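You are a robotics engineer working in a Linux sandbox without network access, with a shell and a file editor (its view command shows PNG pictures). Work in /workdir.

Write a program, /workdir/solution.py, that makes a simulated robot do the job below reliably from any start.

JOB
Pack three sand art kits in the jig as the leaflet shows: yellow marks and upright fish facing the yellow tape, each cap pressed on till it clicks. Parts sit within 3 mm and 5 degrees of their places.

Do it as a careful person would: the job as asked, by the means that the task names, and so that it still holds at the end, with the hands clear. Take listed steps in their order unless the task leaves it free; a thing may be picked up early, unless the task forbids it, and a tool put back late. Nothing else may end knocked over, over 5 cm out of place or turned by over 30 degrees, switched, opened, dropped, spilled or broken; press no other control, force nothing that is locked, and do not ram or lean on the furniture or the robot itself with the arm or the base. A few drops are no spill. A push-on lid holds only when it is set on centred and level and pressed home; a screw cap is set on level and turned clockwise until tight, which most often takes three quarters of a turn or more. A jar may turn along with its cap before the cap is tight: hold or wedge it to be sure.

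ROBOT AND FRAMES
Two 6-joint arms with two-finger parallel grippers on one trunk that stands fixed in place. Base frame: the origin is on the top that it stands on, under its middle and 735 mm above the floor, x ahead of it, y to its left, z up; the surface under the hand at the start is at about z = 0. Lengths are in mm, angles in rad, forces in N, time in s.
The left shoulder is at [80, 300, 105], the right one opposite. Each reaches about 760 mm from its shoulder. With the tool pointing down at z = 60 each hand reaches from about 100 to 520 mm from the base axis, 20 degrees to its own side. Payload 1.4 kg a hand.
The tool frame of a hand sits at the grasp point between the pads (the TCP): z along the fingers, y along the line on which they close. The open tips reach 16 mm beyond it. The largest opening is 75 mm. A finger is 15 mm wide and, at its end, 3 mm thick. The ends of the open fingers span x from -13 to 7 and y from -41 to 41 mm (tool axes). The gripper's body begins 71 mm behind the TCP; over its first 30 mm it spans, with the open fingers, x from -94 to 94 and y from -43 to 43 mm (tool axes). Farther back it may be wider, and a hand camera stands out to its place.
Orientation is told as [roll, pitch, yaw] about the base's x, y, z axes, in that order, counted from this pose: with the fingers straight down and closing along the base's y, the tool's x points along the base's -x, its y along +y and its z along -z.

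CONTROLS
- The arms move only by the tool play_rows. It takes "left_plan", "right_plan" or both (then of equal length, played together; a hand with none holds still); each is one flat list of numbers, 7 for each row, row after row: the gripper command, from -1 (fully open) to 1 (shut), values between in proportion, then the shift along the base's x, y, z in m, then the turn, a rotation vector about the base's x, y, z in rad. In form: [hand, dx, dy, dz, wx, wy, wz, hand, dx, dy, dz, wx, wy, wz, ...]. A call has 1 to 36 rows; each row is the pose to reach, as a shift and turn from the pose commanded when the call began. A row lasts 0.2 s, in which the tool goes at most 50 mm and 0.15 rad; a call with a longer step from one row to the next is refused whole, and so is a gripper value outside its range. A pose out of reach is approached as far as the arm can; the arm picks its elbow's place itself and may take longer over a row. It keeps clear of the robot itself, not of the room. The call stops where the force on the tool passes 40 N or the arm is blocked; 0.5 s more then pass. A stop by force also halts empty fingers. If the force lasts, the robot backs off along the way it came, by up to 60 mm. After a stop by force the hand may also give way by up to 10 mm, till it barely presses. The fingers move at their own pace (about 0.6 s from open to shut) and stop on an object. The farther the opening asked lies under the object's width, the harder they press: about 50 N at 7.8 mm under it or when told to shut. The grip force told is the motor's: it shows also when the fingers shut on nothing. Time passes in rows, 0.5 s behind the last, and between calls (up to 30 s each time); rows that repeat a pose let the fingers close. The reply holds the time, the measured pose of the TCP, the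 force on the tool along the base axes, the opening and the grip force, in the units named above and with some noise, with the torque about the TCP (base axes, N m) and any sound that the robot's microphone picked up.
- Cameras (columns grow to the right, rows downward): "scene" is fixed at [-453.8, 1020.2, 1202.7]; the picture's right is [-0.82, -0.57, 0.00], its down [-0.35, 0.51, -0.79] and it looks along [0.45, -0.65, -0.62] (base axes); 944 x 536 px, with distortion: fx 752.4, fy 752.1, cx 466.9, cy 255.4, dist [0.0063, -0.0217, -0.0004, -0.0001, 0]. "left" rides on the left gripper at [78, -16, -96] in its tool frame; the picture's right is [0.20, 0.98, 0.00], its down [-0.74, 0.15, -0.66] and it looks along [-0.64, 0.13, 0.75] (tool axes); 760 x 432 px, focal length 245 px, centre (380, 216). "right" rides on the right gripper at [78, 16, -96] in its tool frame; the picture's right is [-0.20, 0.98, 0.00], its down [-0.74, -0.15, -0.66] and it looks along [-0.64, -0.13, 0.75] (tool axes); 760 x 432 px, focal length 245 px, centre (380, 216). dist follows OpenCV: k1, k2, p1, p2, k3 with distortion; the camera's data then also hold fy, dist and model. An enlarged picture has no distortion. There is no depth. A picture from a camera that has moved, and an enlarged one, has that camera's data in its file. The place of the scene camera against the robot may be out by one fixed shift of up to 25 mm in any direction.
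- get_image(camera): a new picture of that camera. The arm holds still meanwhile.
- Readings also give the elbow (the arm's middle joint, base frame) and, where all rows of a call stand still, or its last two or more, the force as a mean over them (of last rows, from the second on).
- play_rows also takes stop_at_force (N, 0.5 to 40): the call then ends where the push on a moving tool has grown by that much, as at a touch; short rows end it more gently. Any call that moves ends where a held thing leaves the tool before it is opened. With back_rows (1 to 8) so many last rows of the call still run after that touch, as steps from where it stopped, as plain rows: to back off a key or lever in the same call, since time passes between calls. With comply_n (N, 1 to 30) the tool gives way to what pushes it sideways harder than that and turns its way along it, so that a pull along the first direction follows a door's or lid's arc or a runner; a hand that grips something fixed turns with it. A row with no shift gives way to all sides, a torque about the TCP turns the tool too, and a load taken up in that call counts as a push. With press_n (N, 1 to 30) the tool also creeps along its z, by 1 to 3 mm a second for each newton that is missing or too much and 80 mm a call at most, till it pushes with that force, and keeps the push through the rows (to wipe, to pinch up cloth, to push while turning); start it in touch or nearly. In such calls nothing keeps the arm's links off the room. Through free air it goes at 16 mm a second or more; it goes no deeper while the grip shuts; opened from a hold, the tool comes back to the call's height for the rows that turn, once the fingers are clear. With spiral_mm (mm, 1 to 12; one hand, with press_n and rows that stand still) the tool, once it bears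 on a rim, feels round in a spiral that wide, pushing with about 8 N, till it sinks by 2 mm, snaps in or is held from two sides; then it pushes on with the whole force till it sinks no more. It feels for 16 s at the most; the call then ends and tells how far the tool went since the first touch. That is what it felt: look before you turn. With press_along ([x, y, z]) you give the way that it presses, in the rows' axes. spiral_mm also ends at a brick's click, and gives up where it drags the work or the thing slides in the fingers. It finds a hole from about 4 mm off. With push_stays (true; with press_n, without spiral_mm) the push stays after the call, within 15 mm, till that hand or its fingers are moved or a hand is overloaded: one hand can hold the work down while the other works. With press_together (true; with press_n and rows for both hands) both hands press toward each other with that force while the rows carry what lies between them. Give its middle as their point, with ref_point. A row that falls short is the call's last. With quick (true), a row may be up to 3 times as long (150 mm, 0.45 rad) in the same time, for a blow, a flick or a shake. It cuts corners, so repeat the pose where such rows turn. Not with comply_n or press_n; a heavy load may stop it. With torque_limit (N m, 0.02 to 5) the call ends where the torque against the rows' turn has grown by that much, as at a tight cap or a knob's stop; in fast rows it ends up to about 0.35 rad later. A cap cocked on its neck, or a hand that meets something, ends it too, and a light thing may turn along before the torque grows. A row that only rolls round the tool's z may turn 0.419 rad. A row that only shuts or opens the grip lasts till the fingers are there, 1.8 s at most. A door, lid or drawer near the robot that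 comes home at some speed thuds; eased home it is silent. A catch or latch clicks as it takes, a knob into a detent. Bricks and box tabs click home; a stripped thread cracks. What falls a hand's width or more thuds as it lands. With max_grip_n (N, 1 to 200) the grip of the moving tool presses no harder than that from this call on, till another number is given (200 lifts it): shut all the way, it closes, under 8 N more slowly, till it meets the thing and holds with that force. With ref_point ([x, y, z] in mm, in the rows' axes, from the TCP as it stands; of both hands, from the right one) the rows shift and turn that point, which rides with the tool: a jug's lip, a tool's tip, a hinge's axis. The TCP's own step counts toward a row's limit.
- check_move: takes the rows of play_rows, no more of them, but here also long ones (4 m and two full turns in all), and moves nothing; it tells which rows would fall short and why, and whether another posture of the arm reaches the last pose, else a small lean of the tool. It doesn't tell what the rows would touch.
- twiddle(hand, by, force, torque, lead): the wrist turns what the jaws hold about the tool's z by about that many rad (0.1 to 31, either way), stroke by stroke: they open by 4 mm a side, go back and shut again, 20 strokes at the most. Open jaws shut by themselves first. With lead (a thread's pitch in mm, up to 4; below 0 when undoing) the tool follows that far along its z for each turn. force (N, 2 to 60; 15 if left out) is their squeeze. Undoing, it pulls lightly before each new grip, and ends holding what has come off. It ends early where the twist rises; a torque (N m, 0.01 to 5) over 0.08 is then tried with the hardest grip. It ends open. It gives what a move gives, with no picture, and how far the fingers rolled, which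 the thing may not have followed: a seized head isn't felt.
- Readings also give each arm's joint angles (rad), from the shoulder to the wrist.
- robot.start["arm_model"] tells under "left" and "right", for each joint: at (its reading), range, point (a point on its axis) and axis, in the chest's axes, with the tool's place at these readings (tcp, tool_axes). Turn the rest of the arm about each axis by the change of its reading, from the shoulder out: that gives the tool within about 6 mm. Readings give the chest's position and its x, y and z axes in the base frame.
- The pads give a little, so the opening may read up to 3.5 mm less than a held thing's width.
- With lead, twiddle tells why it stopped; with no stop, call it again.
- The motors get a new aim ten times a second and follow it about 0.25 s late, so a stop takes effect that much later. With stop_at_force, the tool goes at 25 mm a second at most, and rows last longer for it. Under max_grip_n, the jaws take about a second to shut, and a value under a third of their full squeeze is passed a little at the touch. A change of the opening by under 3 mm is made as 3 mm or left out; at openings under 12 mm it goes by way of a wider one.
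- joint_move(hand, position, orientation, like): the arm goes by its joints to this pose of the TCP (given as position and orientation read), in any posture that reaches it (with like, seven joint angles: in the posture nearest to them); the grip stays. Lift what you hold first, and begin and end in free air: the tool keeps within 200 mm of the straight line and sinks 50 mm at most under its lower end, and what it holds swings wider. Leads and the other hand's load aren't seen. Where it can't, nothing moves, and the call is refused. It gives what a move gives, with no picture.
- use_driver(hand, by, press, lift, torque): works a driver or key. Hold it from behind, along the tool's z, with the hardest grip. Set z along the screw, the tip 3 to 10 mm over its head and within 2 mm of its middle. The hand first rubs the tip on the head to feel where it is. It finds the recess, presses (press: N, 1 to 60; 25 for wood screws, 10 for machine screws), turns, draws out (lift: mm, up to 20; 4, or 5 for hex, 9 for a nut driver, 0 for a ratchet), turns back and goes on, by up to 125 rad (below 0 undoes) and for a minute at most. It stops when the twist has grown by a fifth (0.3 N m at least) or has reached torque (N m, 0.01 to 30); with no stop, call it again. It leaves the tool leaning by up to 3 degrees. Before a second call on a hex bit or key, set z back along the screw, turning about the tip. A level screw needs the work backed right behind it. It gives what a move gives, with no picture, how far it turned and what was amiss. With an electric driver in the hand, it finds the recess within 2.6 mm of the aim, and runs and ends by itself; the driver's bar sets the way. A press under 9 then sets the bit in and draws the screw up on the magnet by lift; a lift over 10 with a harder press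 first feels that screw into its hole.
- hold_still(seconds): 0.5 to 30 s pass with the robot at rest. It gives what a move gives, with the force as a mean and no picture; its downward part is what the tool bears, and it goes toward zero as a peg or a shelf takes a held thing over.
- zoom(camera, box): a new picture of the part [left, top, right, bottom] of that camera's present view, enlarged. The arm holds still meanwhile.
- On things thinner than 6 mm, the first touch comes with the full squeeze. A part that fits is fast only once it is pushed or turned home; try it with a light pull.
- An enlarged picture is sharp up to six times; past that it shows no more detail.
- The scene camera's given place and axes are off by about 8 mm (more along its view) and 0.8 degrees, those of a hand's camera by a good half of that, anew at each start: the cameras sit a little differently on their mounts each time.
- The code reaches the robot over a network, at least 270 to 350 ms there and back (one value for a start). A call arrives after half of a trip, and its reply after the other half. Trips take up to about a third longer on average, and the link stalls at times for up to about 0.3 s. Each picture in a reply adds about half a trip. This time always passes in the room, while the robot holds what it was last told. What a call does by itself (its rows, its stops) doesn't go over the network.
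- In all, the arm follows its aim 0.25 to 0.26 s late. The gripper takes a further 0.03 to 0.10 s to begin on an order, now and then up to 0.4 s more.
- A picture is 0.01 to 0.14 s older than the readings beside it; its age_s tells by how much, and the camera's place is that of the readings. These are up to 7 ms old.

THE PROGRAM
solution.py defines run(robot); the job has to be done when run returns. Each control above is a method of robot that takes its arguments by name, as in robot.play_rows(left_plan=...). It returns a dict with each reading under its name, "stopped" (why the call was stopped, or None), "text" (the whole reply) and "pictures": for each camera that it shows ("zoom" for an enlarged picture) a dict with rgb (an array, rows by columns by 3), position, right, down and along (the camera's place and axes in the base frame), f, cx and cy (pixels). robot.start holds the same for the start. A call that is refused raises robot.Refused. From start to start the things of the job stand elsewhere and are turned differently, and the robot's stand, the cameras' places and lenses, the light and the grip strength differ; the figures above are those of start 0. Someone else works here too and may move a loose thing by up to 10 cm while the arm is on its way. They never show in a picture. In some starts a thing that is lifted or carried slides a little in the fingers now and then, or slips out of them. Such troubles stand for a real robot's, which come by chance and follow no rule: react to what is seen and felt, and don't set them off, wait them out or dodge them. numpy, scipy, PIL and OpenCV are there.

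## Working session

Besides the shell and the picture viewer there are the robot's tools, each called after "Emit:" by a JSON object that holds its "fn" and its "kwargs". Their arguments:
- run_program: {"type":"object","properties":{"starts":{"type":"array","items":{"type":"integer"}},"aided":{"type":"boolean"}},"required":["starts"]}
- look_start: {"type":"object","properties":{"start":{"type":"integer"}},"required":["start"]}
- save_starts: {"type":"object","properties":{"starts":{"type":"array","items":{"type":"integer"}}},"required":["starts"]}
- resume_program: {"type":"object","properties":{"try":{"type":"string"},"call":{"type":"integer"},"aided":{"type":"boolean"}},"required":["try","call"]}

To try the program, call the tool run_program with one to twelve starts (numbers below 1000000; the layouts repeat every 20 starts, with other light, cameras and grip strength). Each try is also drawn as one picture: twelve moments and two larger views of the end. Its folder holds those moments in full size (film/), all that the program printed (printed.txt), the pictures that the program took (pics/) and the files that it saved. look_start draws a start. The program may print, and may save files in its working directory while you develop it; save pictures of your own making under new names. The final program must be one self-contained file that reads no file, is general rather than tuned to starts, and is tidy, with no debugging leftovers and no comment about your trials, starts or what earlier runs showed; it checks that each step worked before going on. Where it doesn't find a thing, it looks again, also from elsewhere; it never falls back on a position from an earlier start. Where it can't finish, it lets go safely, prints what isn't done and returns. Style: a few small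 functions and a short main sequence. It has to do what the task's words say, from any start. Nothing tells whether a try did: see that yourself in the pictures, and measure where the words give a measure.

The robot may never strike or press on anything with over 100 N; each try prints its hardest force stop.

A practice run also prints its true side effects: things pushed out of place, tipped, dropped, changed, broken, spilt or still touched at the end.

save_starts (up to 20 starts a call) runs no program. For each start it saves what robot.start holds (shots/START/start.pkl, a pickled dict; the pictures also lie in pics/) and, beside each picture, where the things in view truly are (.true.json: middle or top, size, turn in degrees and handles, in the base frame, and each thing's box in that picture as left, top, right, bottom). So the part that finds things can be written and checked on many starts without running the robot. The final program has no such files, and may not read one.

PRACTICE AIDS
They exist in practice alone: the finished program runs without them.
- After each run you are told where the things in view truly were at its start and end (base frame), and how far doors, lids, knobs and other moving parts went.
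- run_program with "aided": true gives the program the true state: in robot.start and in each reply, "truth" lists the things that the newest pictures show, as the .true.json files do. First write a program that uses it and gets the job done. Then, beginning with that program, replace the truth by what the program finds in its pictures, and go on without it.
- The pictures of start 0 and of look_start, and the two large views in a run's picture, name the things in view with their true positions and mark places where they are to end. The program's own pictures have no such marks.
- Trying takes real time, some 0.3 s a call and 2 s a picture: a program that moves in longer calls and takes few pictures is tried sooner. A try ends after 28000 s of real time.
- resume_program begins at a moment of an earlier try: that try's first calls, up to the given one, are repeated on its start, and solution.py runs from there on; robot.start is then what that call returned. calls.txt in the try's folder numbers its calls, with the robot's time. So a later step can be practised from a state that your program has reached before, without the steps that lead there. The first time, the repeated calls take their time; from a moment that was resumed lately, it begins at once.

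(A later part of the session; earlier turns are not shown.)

```bash
cd /workdir && cat src/e_belief.py src/f_room.py src/d_kinematics.py
```

```text
# ---------------------------------------------------------------- what is where

class Belief:
    """One Kalman filter over the poses of all frames: things, arms and cameras."""

    def __init__(self):
        self.frames, self.cov = [], np.zeros((0, 0))

    def slope(self, thing, viewer):
        """How a frame, as seen from another, moves along its own axes with each unknown."""
        slope = np.zeros((6, len(self.cov)))
        for frame, sign in ((thing, 1), (viewer, -1)):
            while frame:
                slope[:, frame.index] += sign * frame.screws()
                frame = frame.parent
        return spread(inv(thing.world())) @ slope

    def doubt(self, thing, viewer):
        slope = self.slope(thing, viewer)
        return np.linalg.cholesky(slope @ self.cov @ slope.T + np.diag([1e-4] * 3 + [1e-8] * 3))

    def learn(self, thing, viewer, found):
        """Takes in a fit, and tells by how many standard deviations it was off the belief.
        However sharp the picture, it is trusted to 0.25 mm and 0.2 degrees at best."""
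        slope = self.slope(thing, viewer)
        shared = self.cov @ slope.T
        scatter = slope @ shared + spread(HERE, 0.25, 0.2) ** 2
        gain = inv(np.eye(6) + found.weight @ scatter)
        self.cov = self.cov - shared @ gain @ found.weight @ shared.T
        self.cov = (self.cov + self.cov.T) / 2
        pull = gain @ found.pull
        for frame in self.frames:
            frame.nudge(shared[frame.index] @ pull)
        return np.sqrt(pull @ scatter @ pull)


class Frame:
    """A pose on a parent frame, with six unknowns in the belief."""

    def __init__(self, belief, parent, local, doubt):
        self.belief, self.index = belief, slice(len(belief.cov), len(belief.cov) + 6)
        belief.frames.append(self)
        belief.cov = np.pad(belief.cov, (0, 6))
        self.first = parent, local, doubt
        self.put(*self.first)

    def put(self, parent, local, doubt):
        self.parent, self.local = parent, local
        self.belief.cov[self.index] = self.belief.cov[:, self.index] = 0
        self.loosen(doubt)

    def loosen(self, doubt):
        self.belief.cov[self.index, self.index] += doubt @ doubt.T

    def fade(self, keep, doubt):
        """Lets an error that doesn't last give way to a new one."""
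        self.local = twist(untwist(self.local) * keep)
        self.belief.cov[self.index] *= keep
        self.belief.cov[:, self.index] *= keep
        self.loosen(doubt * np.sqrt(1 - keep ** 2))

    def rides(self, frame):
        return self.parent is frame or bool(self.parent and self.parent.rides(frame))

    def world(self):
        return self.parent.world() @ self.local if self.parent else self.local

    def screws(self):
        return spread(self.world())

    def nudge(self, step):
        self.local = self.local @ twist(step)


class Joints(Frame):
    """An arm's six joints; in place of a pose, `local` holds the errors of their readings."""

    def __init__(self, belief, base):
        self.read = np.zeros(6)
        super().__init__(belief, base, np.zeros(6), np.diag(np.radians([1.5, 1.5, 1.5, 2.5, 2.5, 3])))

    def origin(self):
        return self.parent.local[:3, 3]

    def world(self):
        return forward(self.origin(), self.read + self.local)[0]

    def screws(self):
        _, places, axes = forward(self.origin(), self.read + self.local)
        return np.r_[np.cross(places, axes).T, axes.T]

    def nudge(self, step):
        self.local = self.local + step


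class Thing(Frame):
    """A frame with a shape.  A part must rise by `depth` to come free; it has a `seat` once it is put in,
    and is `home` once it is known to be all the way down.  A thing with a `heading` may be moved, but not turned round."""

    def __init__(self, belief, shape, parent, local, doubt, depth=0):
        self.shape, self.depth, self.seat, self.home, self.last, self.heading = shape, depth, None, False, None, np.zeros(3)
        super().__init__(belief, parent, local, doubt)

    def settle(self, seat):
        self.put(seat.parent, seat.local, spread(HERE, (0.6, 0.6, 0.8), (1, 0.6, 0.6)))
        self.seat, self.depth = seat, seat.depth

    def proud(self):
        """How far the part stands above its seat."""
        return self.local[2, 3] - self.seat.local[2, 3]

    def lose(self):
        """Forgets all but where the thing was last."""
        self.last, self.seat = self.last if self.lost() else self.world(), None
        self.put(None, NOWHERE, np.zeros((6, 6)))

    def lost(self):
        return self.world()[2, 3] < NOWHERE[2, 3] / 2


class Camera(Frame):
    def __init__(self, belief, robot, name, parent, mount, doubt):
        self.robot, self.name, self.lens = robot, name, View(robot.start['pictures'][name])
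        super().__init__(belief, parent, inv(mount) @ self.lens.pose, doubt)

    def picture(self, points=None):
        """A new view; with points, it is enlarged round them."""
        if points is None:
            return View(self.robot.get_image(camera=self.name)['pictures'][self.name], self)
        pixels, size = self.lens.pixels(apply(inv(self.world()), points)), self.lens.size
        half = size / 2 * np.clip(((np.ptp(pixels, axis=0) + 25) / size).max(), 0.25, 0.8)
        middle = np.clip((pixels.min(0) + pixels.max(0)) / 2, half, size - half)
        box = np.r_[middle - half, middle + half].round().astype(int).tolist()
        return View(self.robot.zoom(camera=self.name, box=box)['pictures']['zoom'], self)


# ---------------------------------------------------------------- keeping clear

FINGER_BALLS = np.array([(x, radius, z, radius) for z, radius, row in (
    (13, 3, (-3.5, 3)), (7, 3.2, (-9.5, -3, 3.5)), (0, 4, (-14, -5, 3)), (-9, 5, (-20, -9, 2)), (-20, 6.5, (-27, -13, 1)),
    (-33, 8.5, (-33, -16, -1)), (-48, 11, (-44, -23, -2)), (-68, 13, (-84, -58, -30, 3))) for x in row], float)
BODY_BALLS = np.array([(x, y, -81, 16) for x in (-82, -56, -28, 0) for y in (-28, 0, 28)]
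                      + [(-44, 0, z, 34) for z in (-115, -145, -175)], float)
CAMERA_BALLS = np.array([(83, 15, -102, 19), (58, 11, -112, 11), (36, 7, -118, 11), (12, 3, -124, 11)], float)
HAND_BOXES = np.reshape([(-12, 7, -1, 1, 6, 16), (-22, 7, -4, 4, -6, 6), (-35, 8, -11, 11, -24, -6),
                         (-52, 8, -20, 20, -48, -24), (-96, 16, -26, 26, -98, -48), (-78, -10, -8, 8, -250, -98),
                         (-10, 100, -12, 12, -135, -85)], (-1, 3, 2))
LINK_RADII = np.array([45, 42, 42, 42, 42, 42, 60, 38])
BULK = len(LINK_RADII) + len(CAMERA_BALLS) + len(BODY_BALLS)


def hand_boxes(gap):
    return HAND_BOXES + np.outer((0, 1, 0), (-1, 1)) * (gap / 2 + 3)


def hand_balls(side, gap):
    """The gripper and its camera as balls (x, y, z, radius) in the tool frame; the fingers come last."""
    finger = FINGER_BALLS + (0, gap / 2, 0, 0)
    return np.vstack([CAMERA_BALLS * (1, -side, 1, 1), BODY_BALLS, finger, finger * (1, -1, 1, 1)])


def part_balls(shape, local):
    """A held part as balls in the tool frame."""
    radius = shape.bounds[1, 1]
    grid = itertools.product(*[np.linspace(low + radius, high - radius, int((high - low) / 18) + 1)
                               for low, high in shape.bounds])
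    return np.array([(*point, radius) for point in apply(local, np.array(list(grid)))])


def arm_balls(base, joints, balls):
    """For each posture, the middles and radii of balls that cover the cranked forearm, the wrist
    and what the tool carries.  The first BULK of them leave out the fingers."""
    tool, places, axes = forward(base, joints)
    elbow, wrist, last = np.moveaxis(places[..., 2:5, :], -2, 0)
    crank = elbow + 0.23 * np.cross(wrist - elbow, axes[..., 1, :])
    motor = wrist + 40 * axes[..., 4, :] + 0.3 * (last - wrist)
    links = np.stack([elbow, *np.linspace(crank, wrist, 5), motor, last], -2)
    return np.concatenate([links, apply(tool, balls[:, :3])], -2), np.r_[LINK_RADII, balls[:, 3]]


class Obstacles:
    """Some boxes, each set with its pose, and some balls."""

    def __init__(self, things, balls=np.zeros((0, 4))):
        things = things + [(balls[:, :3, None] + (0, 0), HERE)]
        boxes = np.concatenate([boxes for boxes, _ in things])
        poses = np.concatenate([np.tile(pose, (len(boxes), 1, 1)) for boxes, pose in things])
        self.radii = np.r_[np.zeros(len(boxes) - len(balls)), balls[:, 3]].astype(np.float32)
        self.half = (np.ptp(boxes, axis=2) / 2).astype(np.float32)
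        self.into = inv(poses @ shift(*boxes.mean(2).T)).astype(np.float32)

    def distance(self, points):
        """How far each point is from the nearest of them; below zero, it's inside."""
        flat = points.reshape(-1, 3).T.astype(np.float32)
        nearest = np.full(flat.shape[1], np.inf, np.float32)
        for into, half, radius in zip(self.into, self.half, self.radii):
            out = abs(into[:3, :3] @ flat + into[:3, 3:]) - half[:, None]
            nearest = np.minimum(nearest, np.sqrt((np.maximum(out, 0) ** 2).sum(0)) + np.minimum(out.max(0), 0) - radius)
        return nearest.reshape(points.shape[:-1])

    def clearance(self, arm, joints, balls):
        """For each posture, the least room round the arm and the balls that its tool carries."""
        places = forward(arm.joints.origin(), joints)[1]
        points, radii = arm_balls(arm.joints.origin(), joints, balls)
        room = np.minimum(self.distance(points), points[..., 2]) - radii
        upper = (places[:, 2:3] - places[:, 1:2]) / UPPER_ARM
        offset = points[:, len(LINK_RADII):] - places[:, 1:2]
        own = np.linalg.norm(offset - upper * np.clip(dot(offset, upper), 0, UPPER_ARM)[..., None], axis=2)
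        ahead = dot(places[:, 4] - places[:, 0], places[:, 1] - places[:, 0]) / 20
        return np.min([room.min(1), (own - balls[:, 3] - 42).min(1), ahead - 30], 0)


def find_way(start, goal, free):
    """Postures that lead from start to goal and are all free, found by growing a tree from each end."""
    def line(a, b):
        return np.linspace(a, b, int(abs(b - a).max() / 0.03) + 2)

    def grow(tree, aim):
        path = min(tree, key=lambda path: np.linalg.norm((path[-1] - aim) * (2, 2, 2, 1, 1, 1)))
        steps = line(path[-1], aim)
        good = free(steps)
        tree.append(np.vstack([path, steps if good.all() else steps[:good.argmin() * 3 // 4]]))
        return tree[-1]

    trees, aim = [[start[None]], [goal[None]]], goal
    for attempt in range(600):
        ours = grow(trees[attempt % 2], aim)
        theirs = grow(trees[1 - attempt % 2], ours[-1])
        if np.allclose(ours[-1], theirs[-1]):
            way = np.vstack([ours, theirs[::-1]])[::1 - 2 * (attempt % 2)]
            for _ in range(60 if attempt else 0):
                a, b = np.sort(RNG.integers(-5, len(way) + 5, 2)).clip(0, len(way) - 1)
                if a < b and free(line(way[a], way[b])).all():
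                    way = np.vstack([way[:a], line(way[a], way[b]), way[b + 1:]])
            return way
        aim = np.clip(start + (goal - start) * RNG.random() + RNG.normal(size=6) * 0.7, LOWER + 0.1, UPPER - 0.1)
    raise Setback('no free way')


# ---------------------------------------------------------------- kinematics

UPPER_ARM, FOREARM, ELBOW_BEND = 264.0, 252.25, 1.811
LOWER = np.array([-2.58, -1.536, 0.35, -1.536, -1.536, -2.059])
UPPER = np.array([2.58, 2.059, 3.054, 1.536, 1.536, 2.059])


def forward(base, joints):
    """The tool's pose for joint angles, and each joint's place and axis."""
    swing, shoulder, elbow, wrist, side, roll = np.moveaxis(joints, -1, 0)[..., None]
    out = np.concatenate([np.cos(swing), np.sin(swing), 0 * swing], -1)
    across = np.cross(UP, out)
    rise, pitch = ELBOW_BEND - shoulder - elbow, np.pi - shoulder - elbow - wrist
    link, zero = out * np.sin(pitch) - UP * np.cos(pitch), -out * np.cos(pitch) - UP * np.sin(pitch)
    z = link * np.cos(side) + across * np.sin(side)
    x = zero * np.cos(roll) + np.cross(z, zero) * np.sin(roll)
    places = np.cumsum([base + 0 * out, 20 * out, UPPER_ARM * (out * np.sin(shoulder) + UP * np.cos(shoulder)),
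                        FOREARM * (out * np.cos(rise) + UP * np.sin(rise)), 74 * link, 40 * z], 0)
    pose = np.zeros(out.shape[:-1] + (4, 4))
    pose[..., :3, :], pose[..., 3, 3] = np.stack([x, np.cross(z, x), z, places[4] + 44 * x + 166.4 * z], -1), 1
    axes = [UP + 0 * out, across, across, across, np.cross(link, across), z]
    return pose, np.moveaxis(places, 0, -2), np.stack(axes, -2)


def inverse(base, pose):
    """The joint angles for a pose of the tool, and how far (rad) the arm then is from being stretched."""
    x, z = pose[..., :3, 0], pose[..., :3, 2]
    centre = pose[..., :3, 3] - 44 * x - 166.4 * z - base
    swing = np.arctan2(centre[..., 1], centre[..., 0])
    out = np.stack([np.cos(swing), np.sin(swing), 0 * swing], -1)
    pitch, side = np.arctan2(dot(z, out), -z[..., 2]), np.arcsin(np.clip(dot(z, np.cross(UP, out)), -1, 1))
    far, high = dot(centre, out) - 20 - 74 * np.sin(pitch), centre[..., 2] + 74 * np.cos(pitch)
    span = np.hypot(far, high)
    bend = np.arccos(np.clip((span ** 2 - UPPER_ARM ** 2 - FOREARM ** 2) / (2 * UPPER_ARM * FOREARM), -1, 1))
    shoulder = np.arctan2(far, high) - np.arctan2(FOREARM * np.sin(bend), UPPER_ARM + FOREARM * np.cos(bend))
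    elbow = bend + ELBOW_BEND - np.pi / 2
    zero = -out * np.cos(pitch)[..., None] - UP * np.sin(pitch)[..., None]
    roll = np.arctan2(dot(x, np.cross(z, zero)), dot(x, zero))
    joints = np.stack([swing, shoulder, elbow, np.pi - pitch - shoulder - elbow, side, roll], -1)
    return joints, (UPPER_ARM + FOREARM - span) / 200
```

```bash
cd /workdir && cat src/g_plan.py src/h_arm.py; cat devtail.py; cat build.sh
```

```text
# ---------------------------------------------------------------- choosing grasps

Seat = namedtuple('Seat', 'parent local depth')    # a part rests here, and is free once risen by depth
HOVER = 17


class Kind:
    """A kind of part and the grasps that suit it: poses of the tool in the part's frame."""

    def __init__(self, name, shape, force, play, tilt, grasps, turns=(0,)):
        self.name, self.shape, self.force, self.tilt = name, shape, force, tilt
        self.turns = np.array([turn('z', angle) for angle in turns])
        pose, width, cost, sees_foot = map(np.array, zip(*grasps))
        part = Obstacles([(shape.boxes, HERE)])
        body = np.vstack([CAMERA_BALLS * (1, 0, 1, 1), BODY_BALLS])
        fits = (part.distance(apply(pose, body[:, :3])) - body[:, 3]).min(1) > 3
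        self.pose, self.width, self.cost, self.sees_foot = pose[fits], width[fits], cost[fits], sees_foot[fits]
        self.gap, finger = self.width + play, FINGER_BALLS[:, :3] * (1, 0, 1)
        self.lowest = (apply(self.pose, finger)[..., 2] - FINGER_BALLS[:, 3]).min(1)
        backs = np.arange(20, 140, 5)
        gaps = part.distance(apply(self.pose[:, None] @ shift(z=-backs), finger)) - FINGER_BALLS[:, 3]
        self.standoff = backs[(gaps.min(2) > 8).argmax(1)]

    def nearest(self, pose):
        """The grasp that is most like this pose of the tool."""
        return separation(self.pose, pose).argmin()

    def sink(self, depth):
        """For each grasp, how deep it brings the part into a seat before the fingers must let go."""
        return np.minimum(depth, self.lowest - 17 if depth > 50 else np.full(len(self.pose), np.inf))

    def shares(self):
        """For each two grasps, from 0 to 1, how freely two hands can hold the part with them at once."""
        balls = np.array([hand_balls(0, gap) for gap in self.gap])
        points = np.concatenate([apply(self.pose @ shift(z=-back), balls[..., :3]) for back in (0, 30)], 1)
        radii, bulky, room = np.tile(balls[..., 3], 2), np.tile(np.arange(balls.shape[1]) < BULK - len(LINK_RADII), 2), []
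        for pose, gap in zip(self.pose, self.gap):
            hand, body = Obstacles([(hand_boxes(gap), pose)]), Obstacles([(hand_boxes(gap)[4:], pose)])
            room.append(np.minimum((hand.distance(points) - radii).min(1), (body.distance(points) - radii)[:, bulky].min(1) - 30))
        return np.clip(np.minimum(room, np.transpose(room)) / 10, 0, 1)


def upright_grasps(sides, width, half, xs, heights, best_height, cost=0):
    """Grasps from above on an upright part; for placing it, its foot must be in the camera's view."""
    for side, x, z, lean in itertools.product(sides, xs, heights, (-45, -30, -22, -15, -7, 0, 7, 15, 22, 30, 37, 45, 60)):
        pose = shift(x, 0, z) @ turn('y', -lean) @ DOWN
        foot = apply(inv(pose), np.array([[-half, 0, 0]]))[0]
        yield (turn('z', side) @ pose, width, cost + abs(lean - 5) / 200 + abs(x) / 250 + abs(z - best_height) / 250,
               3 < np.degrees(np.arctan2(78 - foot[0], foot[2] + 96)) < 30.5)


def other_grasps(axes, width, points, angles, cost=0.1):
    """Grasps that close along the y of these axes, with the fingertips at these points of the part."""
    for side, point, angle in itertools.product((0, 180), points, angles):
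        pose = shift(*point) @ axes @ turn('y', angle) @ turn('z', side) @ DOWN @ shift(z=-16)
        yield pose, width, cost + max(abs(angle - np.median(angles)) - 45, 0) / 30, False


FACES, EDGES, HEIGHTS, BELOW = (0, 180), (90, 270), (52, 60, 68, 76, 88, 100), (135, 180, 225)
CASES = Kind('case', CASE, 40, 24, 5, [
    *upright_grasps(FACES, 23, 47, (-32, -16, 0, 16, 32), (88,), 88),
    *other_grasps(HERE, 19, [(0, 0, 30)], BELOW),
    *other_grasps(HERE, 19, [(17, 0, 40)], (90,)),
    *other_grasps(HERE, 19, [(-17, 0, 40)], (-90,))])
BOARDS = Kind('board', BOARD, 50, 28, 10, [
    *upright_grasps(FACES, 2, 42, (-30, 0, 30), HEIGHTS, 72),
    *other_grasps(HERE, 2, [(0, 0, 26)], BELOW)])
STRIPS = Kind('strip', STRIP, 30, 28, 10, [
    *upright_grasps(FACES, 6, 12, (0,), HEIGHTS, 72),
    *upright_grasps(EDGES, 25, 3, (0,), HEIGHTS, 72, 0.3),
    *other_grasps(HERE, 6, [(0, 0, 24)], (160, 180, 200)),
    *other_grasps(turn('z', 90), 25, [(0, -1.5, 35)], (90,), 1.5),
    *other_grasps(turn('z', 270), 25, [(0, 1.5, 35)], (90,), 1.5)])
STICKS = Kind('stick', STICK, 40, 28, 10, [
    *upright_grasps((0,), 6, 3, (0,), HEIGHTS[:5], 72),
    *other_grasps(HERE, 6, [(0, 0, 24)], (180,)),
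    *other_grasps(HERE, 6, [(-1.5, 0, 35)], (90,), 1.5)], range(0, 360, 15))
CAPS = Kind('cap', CAP, 45, 14, 4, [
    *upright_grasps(FACES, 24, 49, (-32, -16, 0, 16, 32), (28,), 28),
    *other_grasps(turn('x', 90), 32.5, [(x, 7, 16.25) for x in (-37, 37)], (-60, -30, -15, 0, 15, 30, 60)),
    *other_grasps(turn('x', 90) @ turn('z', 90), 36, [(0, 6, 42)], (-30, -15, 0), 0.2),
    *other_grasps(HERE, 24, [(24, 0, 16)], (90, 135)),
    *other_grasps(HERE, 24, [(-24, 0, 16)], (-90, -135))], (0, 180))


def entry(arm, pose, depth, sink, tilt):
    """The pose of a part that is sunk so far in its seat.  At the mouth it leans toward the arm's
    shoulder, which lets the arm reach higher; deeper in, it stands nearly upright."""
    mouth = pose[..., :3, 3] + UP * depth
    axis = np.cross(mouth - arm.joints.origin(), UP)
    angle = np.radians(tilt) * np.interp(sink, np.array([3, 12, 22, 45]) * min(depth / 25, 1), (1, 0.65, 0.3, 0.1))
    step = np.zeros(np.broadcast_shapes(axis.shape[:-1], np.shape(sink)) + (6,))
    step[..., :3], step[..., 3:] = mouth, axis / np.linalg.norm(axis, axis=-1, keepdims=True) * angle[..., None]
    return twist(step) @ shift(z=-np.asarray(sink)) @ shift(*np.moveaxis(-pose[..., :3, 3], -1, 0)) @ pose


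def ease(arm, kind, pose, depth, obstacles, tilt=0):
    """For each grasp, from 0 to 1, how easily the arm takes or leaves a part at this pose with it;
    and how the part is best taken to be turned for that."""
    pose, sink = pose @ kind.turns[:, None], kind.sink(depth)
    low, middle, high = [entry(arm, pose, depth, d, tilt) @ kind.pose for d in (sink, np.minimum(sink, 22), -HOVER)]
    back = shift(z=10) @ low if depth > 50 else low @ shift(z=-kind.standoff)
    joints, margin = arm.solve(np.stack([low, back, high, middle]))
    score = np.minimum(margin.min(0) / 0.12, 1.0) * (sink >= min(depth, 18))
    for gap in np.unique(kind.gap):
        able = (score > 0) & (kind.gap == gap)
        if able.any():
            room = obstacles.clearance(arm, joints[:3, able].reshape(-1, 6), hand_balls(arm.side, gap))
            score[able] = np.minimum(score[able], room.reshape(3, -1).min(0) / 5)
    return np.maximum(score.max(0), 0), score.argmax(0)


def best_route(kind, taking, leaving):
    """The chain of (arm, grasp) that best leads from taking a part to leaving it, and its worth.
    Both tables tell how easy that is for each arm and grasp; each further link is a hand-over."""
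    def price(table):
        return np.where(table > 0.05, 1 - table, np.inf)

    ahead, links = [price(leaving * kind.sees_foot) + kind.cost], []
    for _ in range(3):
        totals = price(taking) + np.array(ahead)
        if totals.min() < 0.5 * len(ahead):
            break
        options = price(kind.shares) + ahead[-1][::-1, None] + 0.5
        links.append(options.argmin(2))
        ahead.append(options.min(2) + kind.cost / 2)
    totals = price(taking) + np.array(ahead)
    count, arm, grasp = np.unravel_index(totals.argmin(), totals.shape)
    route = [(arm, grasp)]
    for link in links[:count][::-1]:
        route.append((1 - route[-1][0], link[route[-1]]))
    return totals.min(), route


def meeting(giver, taker, hold, grasp, backs, obstacles):
    """A pose in free air where one arm can hold a part out and the other can take it."""
    poses = shift(*RNG.uniform((150, -150, 200), (400, 150, 480), (5000, 3)).T)
    poses[:, :3, :3] = Rotation.random(len(poses), random_state=RNG).as_matrix()
    for size in (1, 0.6, 0.3, 0):
        solved = [arm.solve(np.stack([poses @ pose, poses @ pose @ shift(z=-back)]))
                  for arm, pose, back in zip((giver, taker), (hold, grasp), backs)]
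        score = np.minimum(solved[0][1], solved[1][1]).min(0)
        best = np.argsort(-score)[:60]
        bodies = []
        for arm, (joints, _) in zip((giver, taker), solved):
            room = obstacles.clearance(arm, joints[:, best].reshape(-1, 6), hand_balls(arm.side, 60))
            score[best] = np.minimum(score[best], room.reshape(2, -1).min(0) / 200)
            bodies.append(arm_balls(arm.joints.origin(), joints[0, best], hand_balls(arm.side, 60)))
        for (links, _), (others, radii) in (bodies, bodies[::-1]):
            room = np.linalg.norm(links[:, :len(LINK_RADII), None] - others[:, None], axis=3) - LINK_RADII[:, None] - radii
            score[best] = np.minimum(score[best], (room.min((1, 2)) - 20) / 200)
        best = best[np.argsort(-score[best])[:20]]
        steps = RNG.normal(size=(60, 20, 6)) * size * (50, 50, 50, 0.3, 0.3, 0.3)
        poses = np.vstack([poses[best], *(poses[best] @ twist(steps))])
    return poses[0], score[best[0]]


# ---------------------------------------------------------------- an arm

SLOP = spread(HERE, 1.3, 0.5)    # what the joints' errors leave unexplained of the tool's pose
REST = np.array([0, -0.3, 1.05, 0.45, 0, 0])
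Hold = namedtuple('Hold', 'part kind grasp gap')


class Arm:
    def __init__(self, cell, name, side):
        self.cell, self.name, self.side = cell, name, side
        self.base = np.array([60, 300 * side, 105.0])
        self.joints = Joints(cell.belief, Frame(cell.belief, None, shift(*self.base), spread(HERE, 8, 0)))
        self.tool = Thing(cell.belief, None, self.joints, HERE, SLOP)
        self.grip, self.hold, self.lead = -1, None, np.zeros(3)
        self.read(cell.robot.start)
        self.camera = Camera(cell.belief, cell.robot, name, self.tool, self.told, spread(HERE, 4, 0.3))

    def read(self, reply):
        self.told = shift(*reply[self.name + '_position']) @ turn('xyz', np.degrees(reply[self.name + '_orientation'])) @ DOWN
        self.gap, self.force = reply[self.name + '_finger_gap'], np.array(reply[self.name + '_contact_force'])
        joints = inverse(self.base, self.told)[0]
        self.tool.fade(np.exp(-np.linalg.norm(joints - self.joints.read)), SLOP)
        self.joints.read, self.tool.shape = joints, fingers(round(self.gap))

    def other(self):
        return self.cell.arms[self.side > 0]

    def posture(self):
        return self.joints.read + self.joints.local

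    def solve(self, poses):
        """The postures for poses of the tool, and how far (rad) they keep from the arm's limits."""
        joints, slack = inverse(self.joints.origin(), poses @ inv(self.tool.local))
        read = joints - self.joints.local
        return joints, np.minimum(np.minimum(read - LOWER, UPPER - read).min(-1), slack)

    def balls(self):
        balls = hand_balls(self.side, self.gap)
        return np.vstack([balls, part_balls(self.hold.part.shape, self.hold.part.local)]) if self.hold else balls

    def body(self):
        """The arm as an obstacle for the other one."""
        tool, places, _ = forward(self.joints.origin(), self.posture())
        links = np.column_stack(arm_balls(self.joints.origin(), self.posture(), np.zeros((0, 4))))
        return Obstacles([(hand_boxes(self.gap), tool)], np.vstack([links, np.c_[np.linspace(*places[1:3], 6), np.full(6, 45)]]))

    def gauge(self, drops=(0,)):
        """A function that tells for postures the room left to the things, and that to the other arm, which may yet drop."""
        def rooms(joints):
            points, radii = arm_balls(self.joints.origin(), joints, balls)
            apart = np.min([other.distance(points + drop * UP) - radii for drop in drops], (0, 2))
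            return np.stack([obstacles.clearance(self, joints, balls), apart], 1)

        obstacles, other, balls = self.cell.obstacles(self), self.other().body(), self.balls()
        return rooms

    def shapes(self):
        """The hand and the two long links, which may hide things from a camera."""
        _, places, axes = forward(self.joints.origin(), self.posture())
        links = shift(*places[1:3].T)
        for link, way in zip(links, np.diff(places[1:4], axis=0) / [[UPPER_ARM], [FOREARM]]):
            link[:3, :3] = np.c_[np.cross(axes[1], way), axes[1], way]
        return [(self.tool.shape, self.tool.world())] + [(LINK, link) for link in links]

    def play(self, steps, **options):
        """Plays rows (shift in mm, turn), and keeps count of how far the command leads the tool."""
        plan = np.c_[np.full(len(steps), self.grip), steps * (1e-3, 1e-3, 1e-3, 1, 1, 1)]
        reply = self.cell.robot.play_rows(**{self.name + '_plan': plan.ravel().tolist()}, **options)
        self.lead = self.lead + steps[-1, :3] + self.told[:3, 3] - reply[self.name + '_position']
        self.cell.snaps += 'snap' in str(reply.get('heard'))
        for arm in self.cell.arms:
            arm.read(reply)
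        if self.hold and self.gap < self.hold.gap - max(0.6, self.hold.gap / 4):
            self.hold.part.lose()
            self.hold = None
            raise Setback('a part slipped out of the fingers')
        if reply['stopped']:
            raise Setback(reply['stopped'])

    def push(self, way, rows):
        self.play(np.linspace(0, np.r_[way, 0, 0, 0], rows + 1)[1:])

    def relax(self):
        """Takes back the command's lead, so that the tool no longer presses."""
        self.push(-self.lead, int(np.linalg.norm(self.lead) / 10) + 1)

    def follow(self, postures, pace=40):
        """Takes the tool through some postures, by at most `pace` mm a row, and tells whether it got there."""
        poses = np.vstack([[self.told], forward(self.base, np.array(postures) - self.joints.local)[0]])
        steps = untwist(inv(poses[:-1]) @ poses[1:])
        lasts = np.maximum(np.linalg.norm(steps[:, :3], axis=1), np.linalg.norm(steps[:, 3:], axis=1) * 330) / pace
        clock = np.r_[0, np.cumsum(lasts + 1e-6)]
        place = np.interp(np.linspace(0, clock[-1], int(clock[-1]) + 2)[1:], clock, np.arange(len(poses)))
        leg = np.minimum(place.astype(int), len(steps) - 1)
        rows, origin = poses[leg] @ twist(steps[leg] * (place - leg)[:, None]), self.told
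        for chunk in np.array_split(rows, len(rows) // 24 + 1):
            self.play(np.c_[chunk[:, :3, 3] - origin[:3, 3], untwist(chunk @ inv(origin))[:, 3:]])
            origin = chunk[-1]
            if separation(origin, self.told, 150) > 28:
                return False
        return True

    def slide(self, *poses, pace=15):
        """Moves the tool straight through some poses nearby."""
        joints, margin = self.solve(np.array(poses))
        if margin.min() < -0.04 or not self.follow(joints, pace):
            raise Setback('a pose is out of reach')

    def travel(self, goal):
        """Goes to a posture, round whatever is in the way; if it is halted, it gives the other arm a wider berth."""
        def free(joints):
            far = np.linalg.norm(joints[:, None] - ends, axis=2)[..., None]
            needed = np.minimum(room + 30 * far, np.maximum(room - 2, 8) + (30, 2 * berth) * np.maximum(far - 0.3, 0))
            return (rooms(joints) > np.minimum(needed.min(1), (18, berth))).all(1)

        for berth in (50, 75, 100):
            ends, rooms = np.array([self.posture(), goal]), self.gauge()
            room = rooms(ends) - 1
            way = find_way(*ends, free)
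            if self.follow(way, rooms(way).min(1).clip(12, 40)):
                return
        raise Setback('an arm is held up')

    def reach(self, *poses):
        """Travels to the first of these poses that is easy to reach, or else to the last."""
        joints, margin = self.solve(np.array(poses))
        easy = (margin > 0.04) & (self.gauge()(joints).min(1) > 6)
        if not easy.any() and margin[-1] < -0.02:
            raise Setback('a pose is out of reach')
        self.travel(joints[easy.argmax() if easy.any() else -1])

    def park(self):
        if abs(self.posture() - REST).max() > 0.2:
            self.travel(REST)

    def aim_at(self, point, distance, sides):
        """Brings the camera to where it sees a point well, clear of the fingers and at best from one of these sides."""
        obstacles, other, rooms = self.cell.obstacles(self), self.other().body(), self.gauge((0, 80))
        joints = RNG.uniform(LOWER + 0.15, UPPER - 0.15, (40000, 6))
        joints[:, 0] = np.arctan2(*(point - self.base)[1::-1]) + joints[:, 0] / 2
        for size in (0.3, 0.2, 0.1, 0):
            cameras = forward(self.joints.origin(), joints)[0] @ self.camera.local
            sight = point - cameras[:, :3, 3]
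            far = np.linalg.norm(sight, axis=1)
            x, y, z = np.einsum('nc,nck->kn', sight / far[:, None], cameras[:, :3, :3])
            flaw = (2 * x ** 2 + 5 * (y + 0.38) ** 2 + 5 * (z - 0.92) ** 2 + 8 * np.maximum(y + 0.25, 0)
                    + 1.5 * abs(np.log(far / distance)) + 2 * (sight @ np.transpose(sides)).min(1) / far)
            best = np.argsort(flaw)[:900]
            rays = point - sight[best, None] * np.linspace(0.15, 0.9, 14)[:, None]
            view = np.minimum(obstacles.distance(rays), other.distance(rays)).min(1)
            room = rooms(joints[best])
            flaw = flaw[best] + np.clip(2 - view / 10, 0, 3) + np.maximum((35, 65) - room, 0).sum(1) / 12
            joints = joints[best[np.argsort(flaw)[:30]]]
            joints = np.vstack([joints, *(joints + RNG.normal(size=(29, 30, 6)) * size)]).clip(LOWER + 0.15, UPPER - 0.15)
        if room[flaw.argmin()].min() < 20:
            raise Setback('no place to look from')
        self.travel(joints[0])

    def set_gap(self, gap, force=200):
        self.grip = float(np.clip(1 - 2 * gap / 75, -1, 1))
        self.play(np.zeros((1, 6)), max_grip_n=force)


# ---- development only
def yaw_of(pose): return np.degrees(np.arctan2(pose[1, 0], pose[0, 0]))
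import pickle, time, traceback, sys
np.set_printoptions(precision=2,suppress=True,linewidth=200)
LOG=[];NAMES={id(v):k for k,v in list(globals().items()) if isinstance(v,Shape)}
def nm(s): return NAMES.get(id(s),'fingers')
def gapof(s): return None if id(s) in NAMES else round(2*float(s.quads[8,0,1]))
def ref(s): return nm(s) if id(s) in NAMES else gapof(s)
STATE={'n':0,'out':open('log.txt','w'),'cell':None}
def say(*a): print(*a,file=STATE['out'],flush=True)
class Rec:
    def __init__(s,robot): s.r=robot;s.start=robot.start;s.Refused=robot.Refused
    def __getattr__(s,k):
        def call(**a):
            r=getattr(s.r,k)(**a);STATE['n']+=1;STATE['last']=r
            for p in r.get('pictures',{}).values(): p['n']=STATE['n']
            if 'truth' in r: LOG.append(('truth',STATE['n'],r['truth']))
            if k=='play_rows':
                h='left' if 'left_plan' in a else 'right';pl=np.reshape(a[h+'_plan'],(-1,7))
                LOG.append(('play',STATE['n'],h,pl,{x:y for x,y in a.items() if 'plan' not in x},{x[len(h)+1:]:y for x,y in r.items() if x.startswith(h)},r['stopped']))
                o={x:y for x,y in a.items() if 'plan' not in x}
                extra={x:y for x,y in r.items() if not x.startswith(('left','right','chest','arm_model')) and x not in('text','pictures','truth','time') and y is not None}
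                say(f"#{STATE['n']} t={r['time']:.0f} {h} rows={len(pl)} d={pl[-1,1:4]*1000} p={np.array(r[h+'_position'])} f={np.array(r[h+'_contact_force'])} gap={r[h+'_finger_gap']}",o or '',extra or '')
                if r['stopped'] or 'press_n' in o or 'ound' in r['text'] or 'heard' in r['text']: say('   TEXT',' | '.join(l for l in r['text'].split('\n') if not l.startswith(('left','right','chest','time')))[:600])
            else: say(f"#{STATE['n']} {k}",a)
            return r
        return call
_vi=View.__init__
def _vinit(s,p,c=None):
    _vi(s,p,c);s.n=p.get('n',0);s.told=s.pose.copy()
View.__init__=_vinit
_fit=fit
def fit(view,shape,riders,guess,others,doubt,tries):
    views=[view];f=_fit(view,shape,riders,guess,others,doubt,tries)
    LOG.append(('fit',STATE['n'],[(v.n,v.pose.copy(),v.told[:3,3],v.f,v.centre) for v in views],ref(shape),[(ref(s),p) for s,p in riders],guess,[(ref(s),p.astype(np.float32)) for s,p in others],doubt,tuple(f)))
    d=untwist(inv(guess)@f.pose);d[3:]=np.degrees(d[3:]);sd=np.sqrt((doubt**2).sum(1));sd[3:]=np.degrees(sd[3:])
    if not STATE.get('quiet'): say(f'    fit[{len(LOG)-1}] {nm(shape)} merit {f.merit:.2f} n {f.count} sh {f.share:.2f} step {d} sd {sd}')
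    return f
_find=Cell.find
def _f(s,view,thing,*a):
    STATE['quiet']=1;k=len(LOG);r=_find(s,view,thing,*a);STATE['quiet']=0
    m=sorted([(round(float(l[-1][0]*l[-1][2]**.5),2),i+k) for i,l in enumerate(LOG[k:]) if l[0]=='fit'])[::-1][:4]
    say('    find',view.camera.name,nm(thing.shape),r,m,thing.world()[:3,3],round(yaw_of(thing.world()),1),thing.world()[2,:3]);return r
Cell.find=_f
def _wrap(name):
    f=globals()[name]
    def g(*a,**k):
        say('>>',name,*[getattr(x,'name',None) or (nm(x.shape)+str(x.world()[:3,3].round()) if isinstance(x,Thing) else x if isinstance(x,(int,np.integer)) else '') for x in a]);return f(*a,**k)
    globals()[name]=g
for _n in ('survey','locate','take','put','hand_over','take_stock','square_up','press','set_down'):
    if _n in globals(): _wrap(_n)
_ia=Insertion.approach
def _a(s): say('>> put',s.arm.name,s.kind.name,s.grasp);_ia(s)
Insertion.approach=_a
_ci=Cell.__init__
def _c(s,r): STATE['cell']=s;_ci(s,r)
Cell.__init__=_c
_si=Setback.__init__
def _s(s,*a): STATE.setdefault('sb',[]).append(f"#{STATE['n']} {str(a[0])[:70]}");say('!! SETBACK',*a);_si(s,*a)
Setback.__init__=_s
_run=run
def run(robot):
    t0=time.process_time()
    try: _run(Rec(robot))
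    except Exception: print(traceback.format_exc().split('\n')[-2][:150]);traceback.print_exc(file=STATE['out'])
    c=STATE['cell']
    for t in c.things: say('END',nm(t.shape),apply(t.world(),t.shape.bounds.mean(1)[None])[0],round(yaw_of(t.world()),1),t.home)
    for a in c.arms: say('ARM',a.name,np.degrees(a.joints.local),a.joints.origin()-a.base,a.camera.local[:3,3])
    import resource;print('cpu %.0f rss %d'%(time.process_time()-t0,resource.getrusage(0).ru_maxrss/1024),STATE.get('sb',''))
    pickle.dump(LOG,open('log.pkl','wb'))
_tr=Arm.follow
def _t(s,*a,**k):
    r=_tr(s,*a,**k)
    if not r: say('!! HALTED',s.name);STATE.setdefault('sb',[]).append(f"#{STATE['n']} halted")
    return r
Arm.follow=_t
#!/bin/bash
cd /workdir; if [ "$1" = final ]; then cat src/[a-z]_*.py > solution.py; else cat src/[a-z]_*.py devtail.py > solution.py; fi; python -m py_compile solution.py && wc -l solution.py
```

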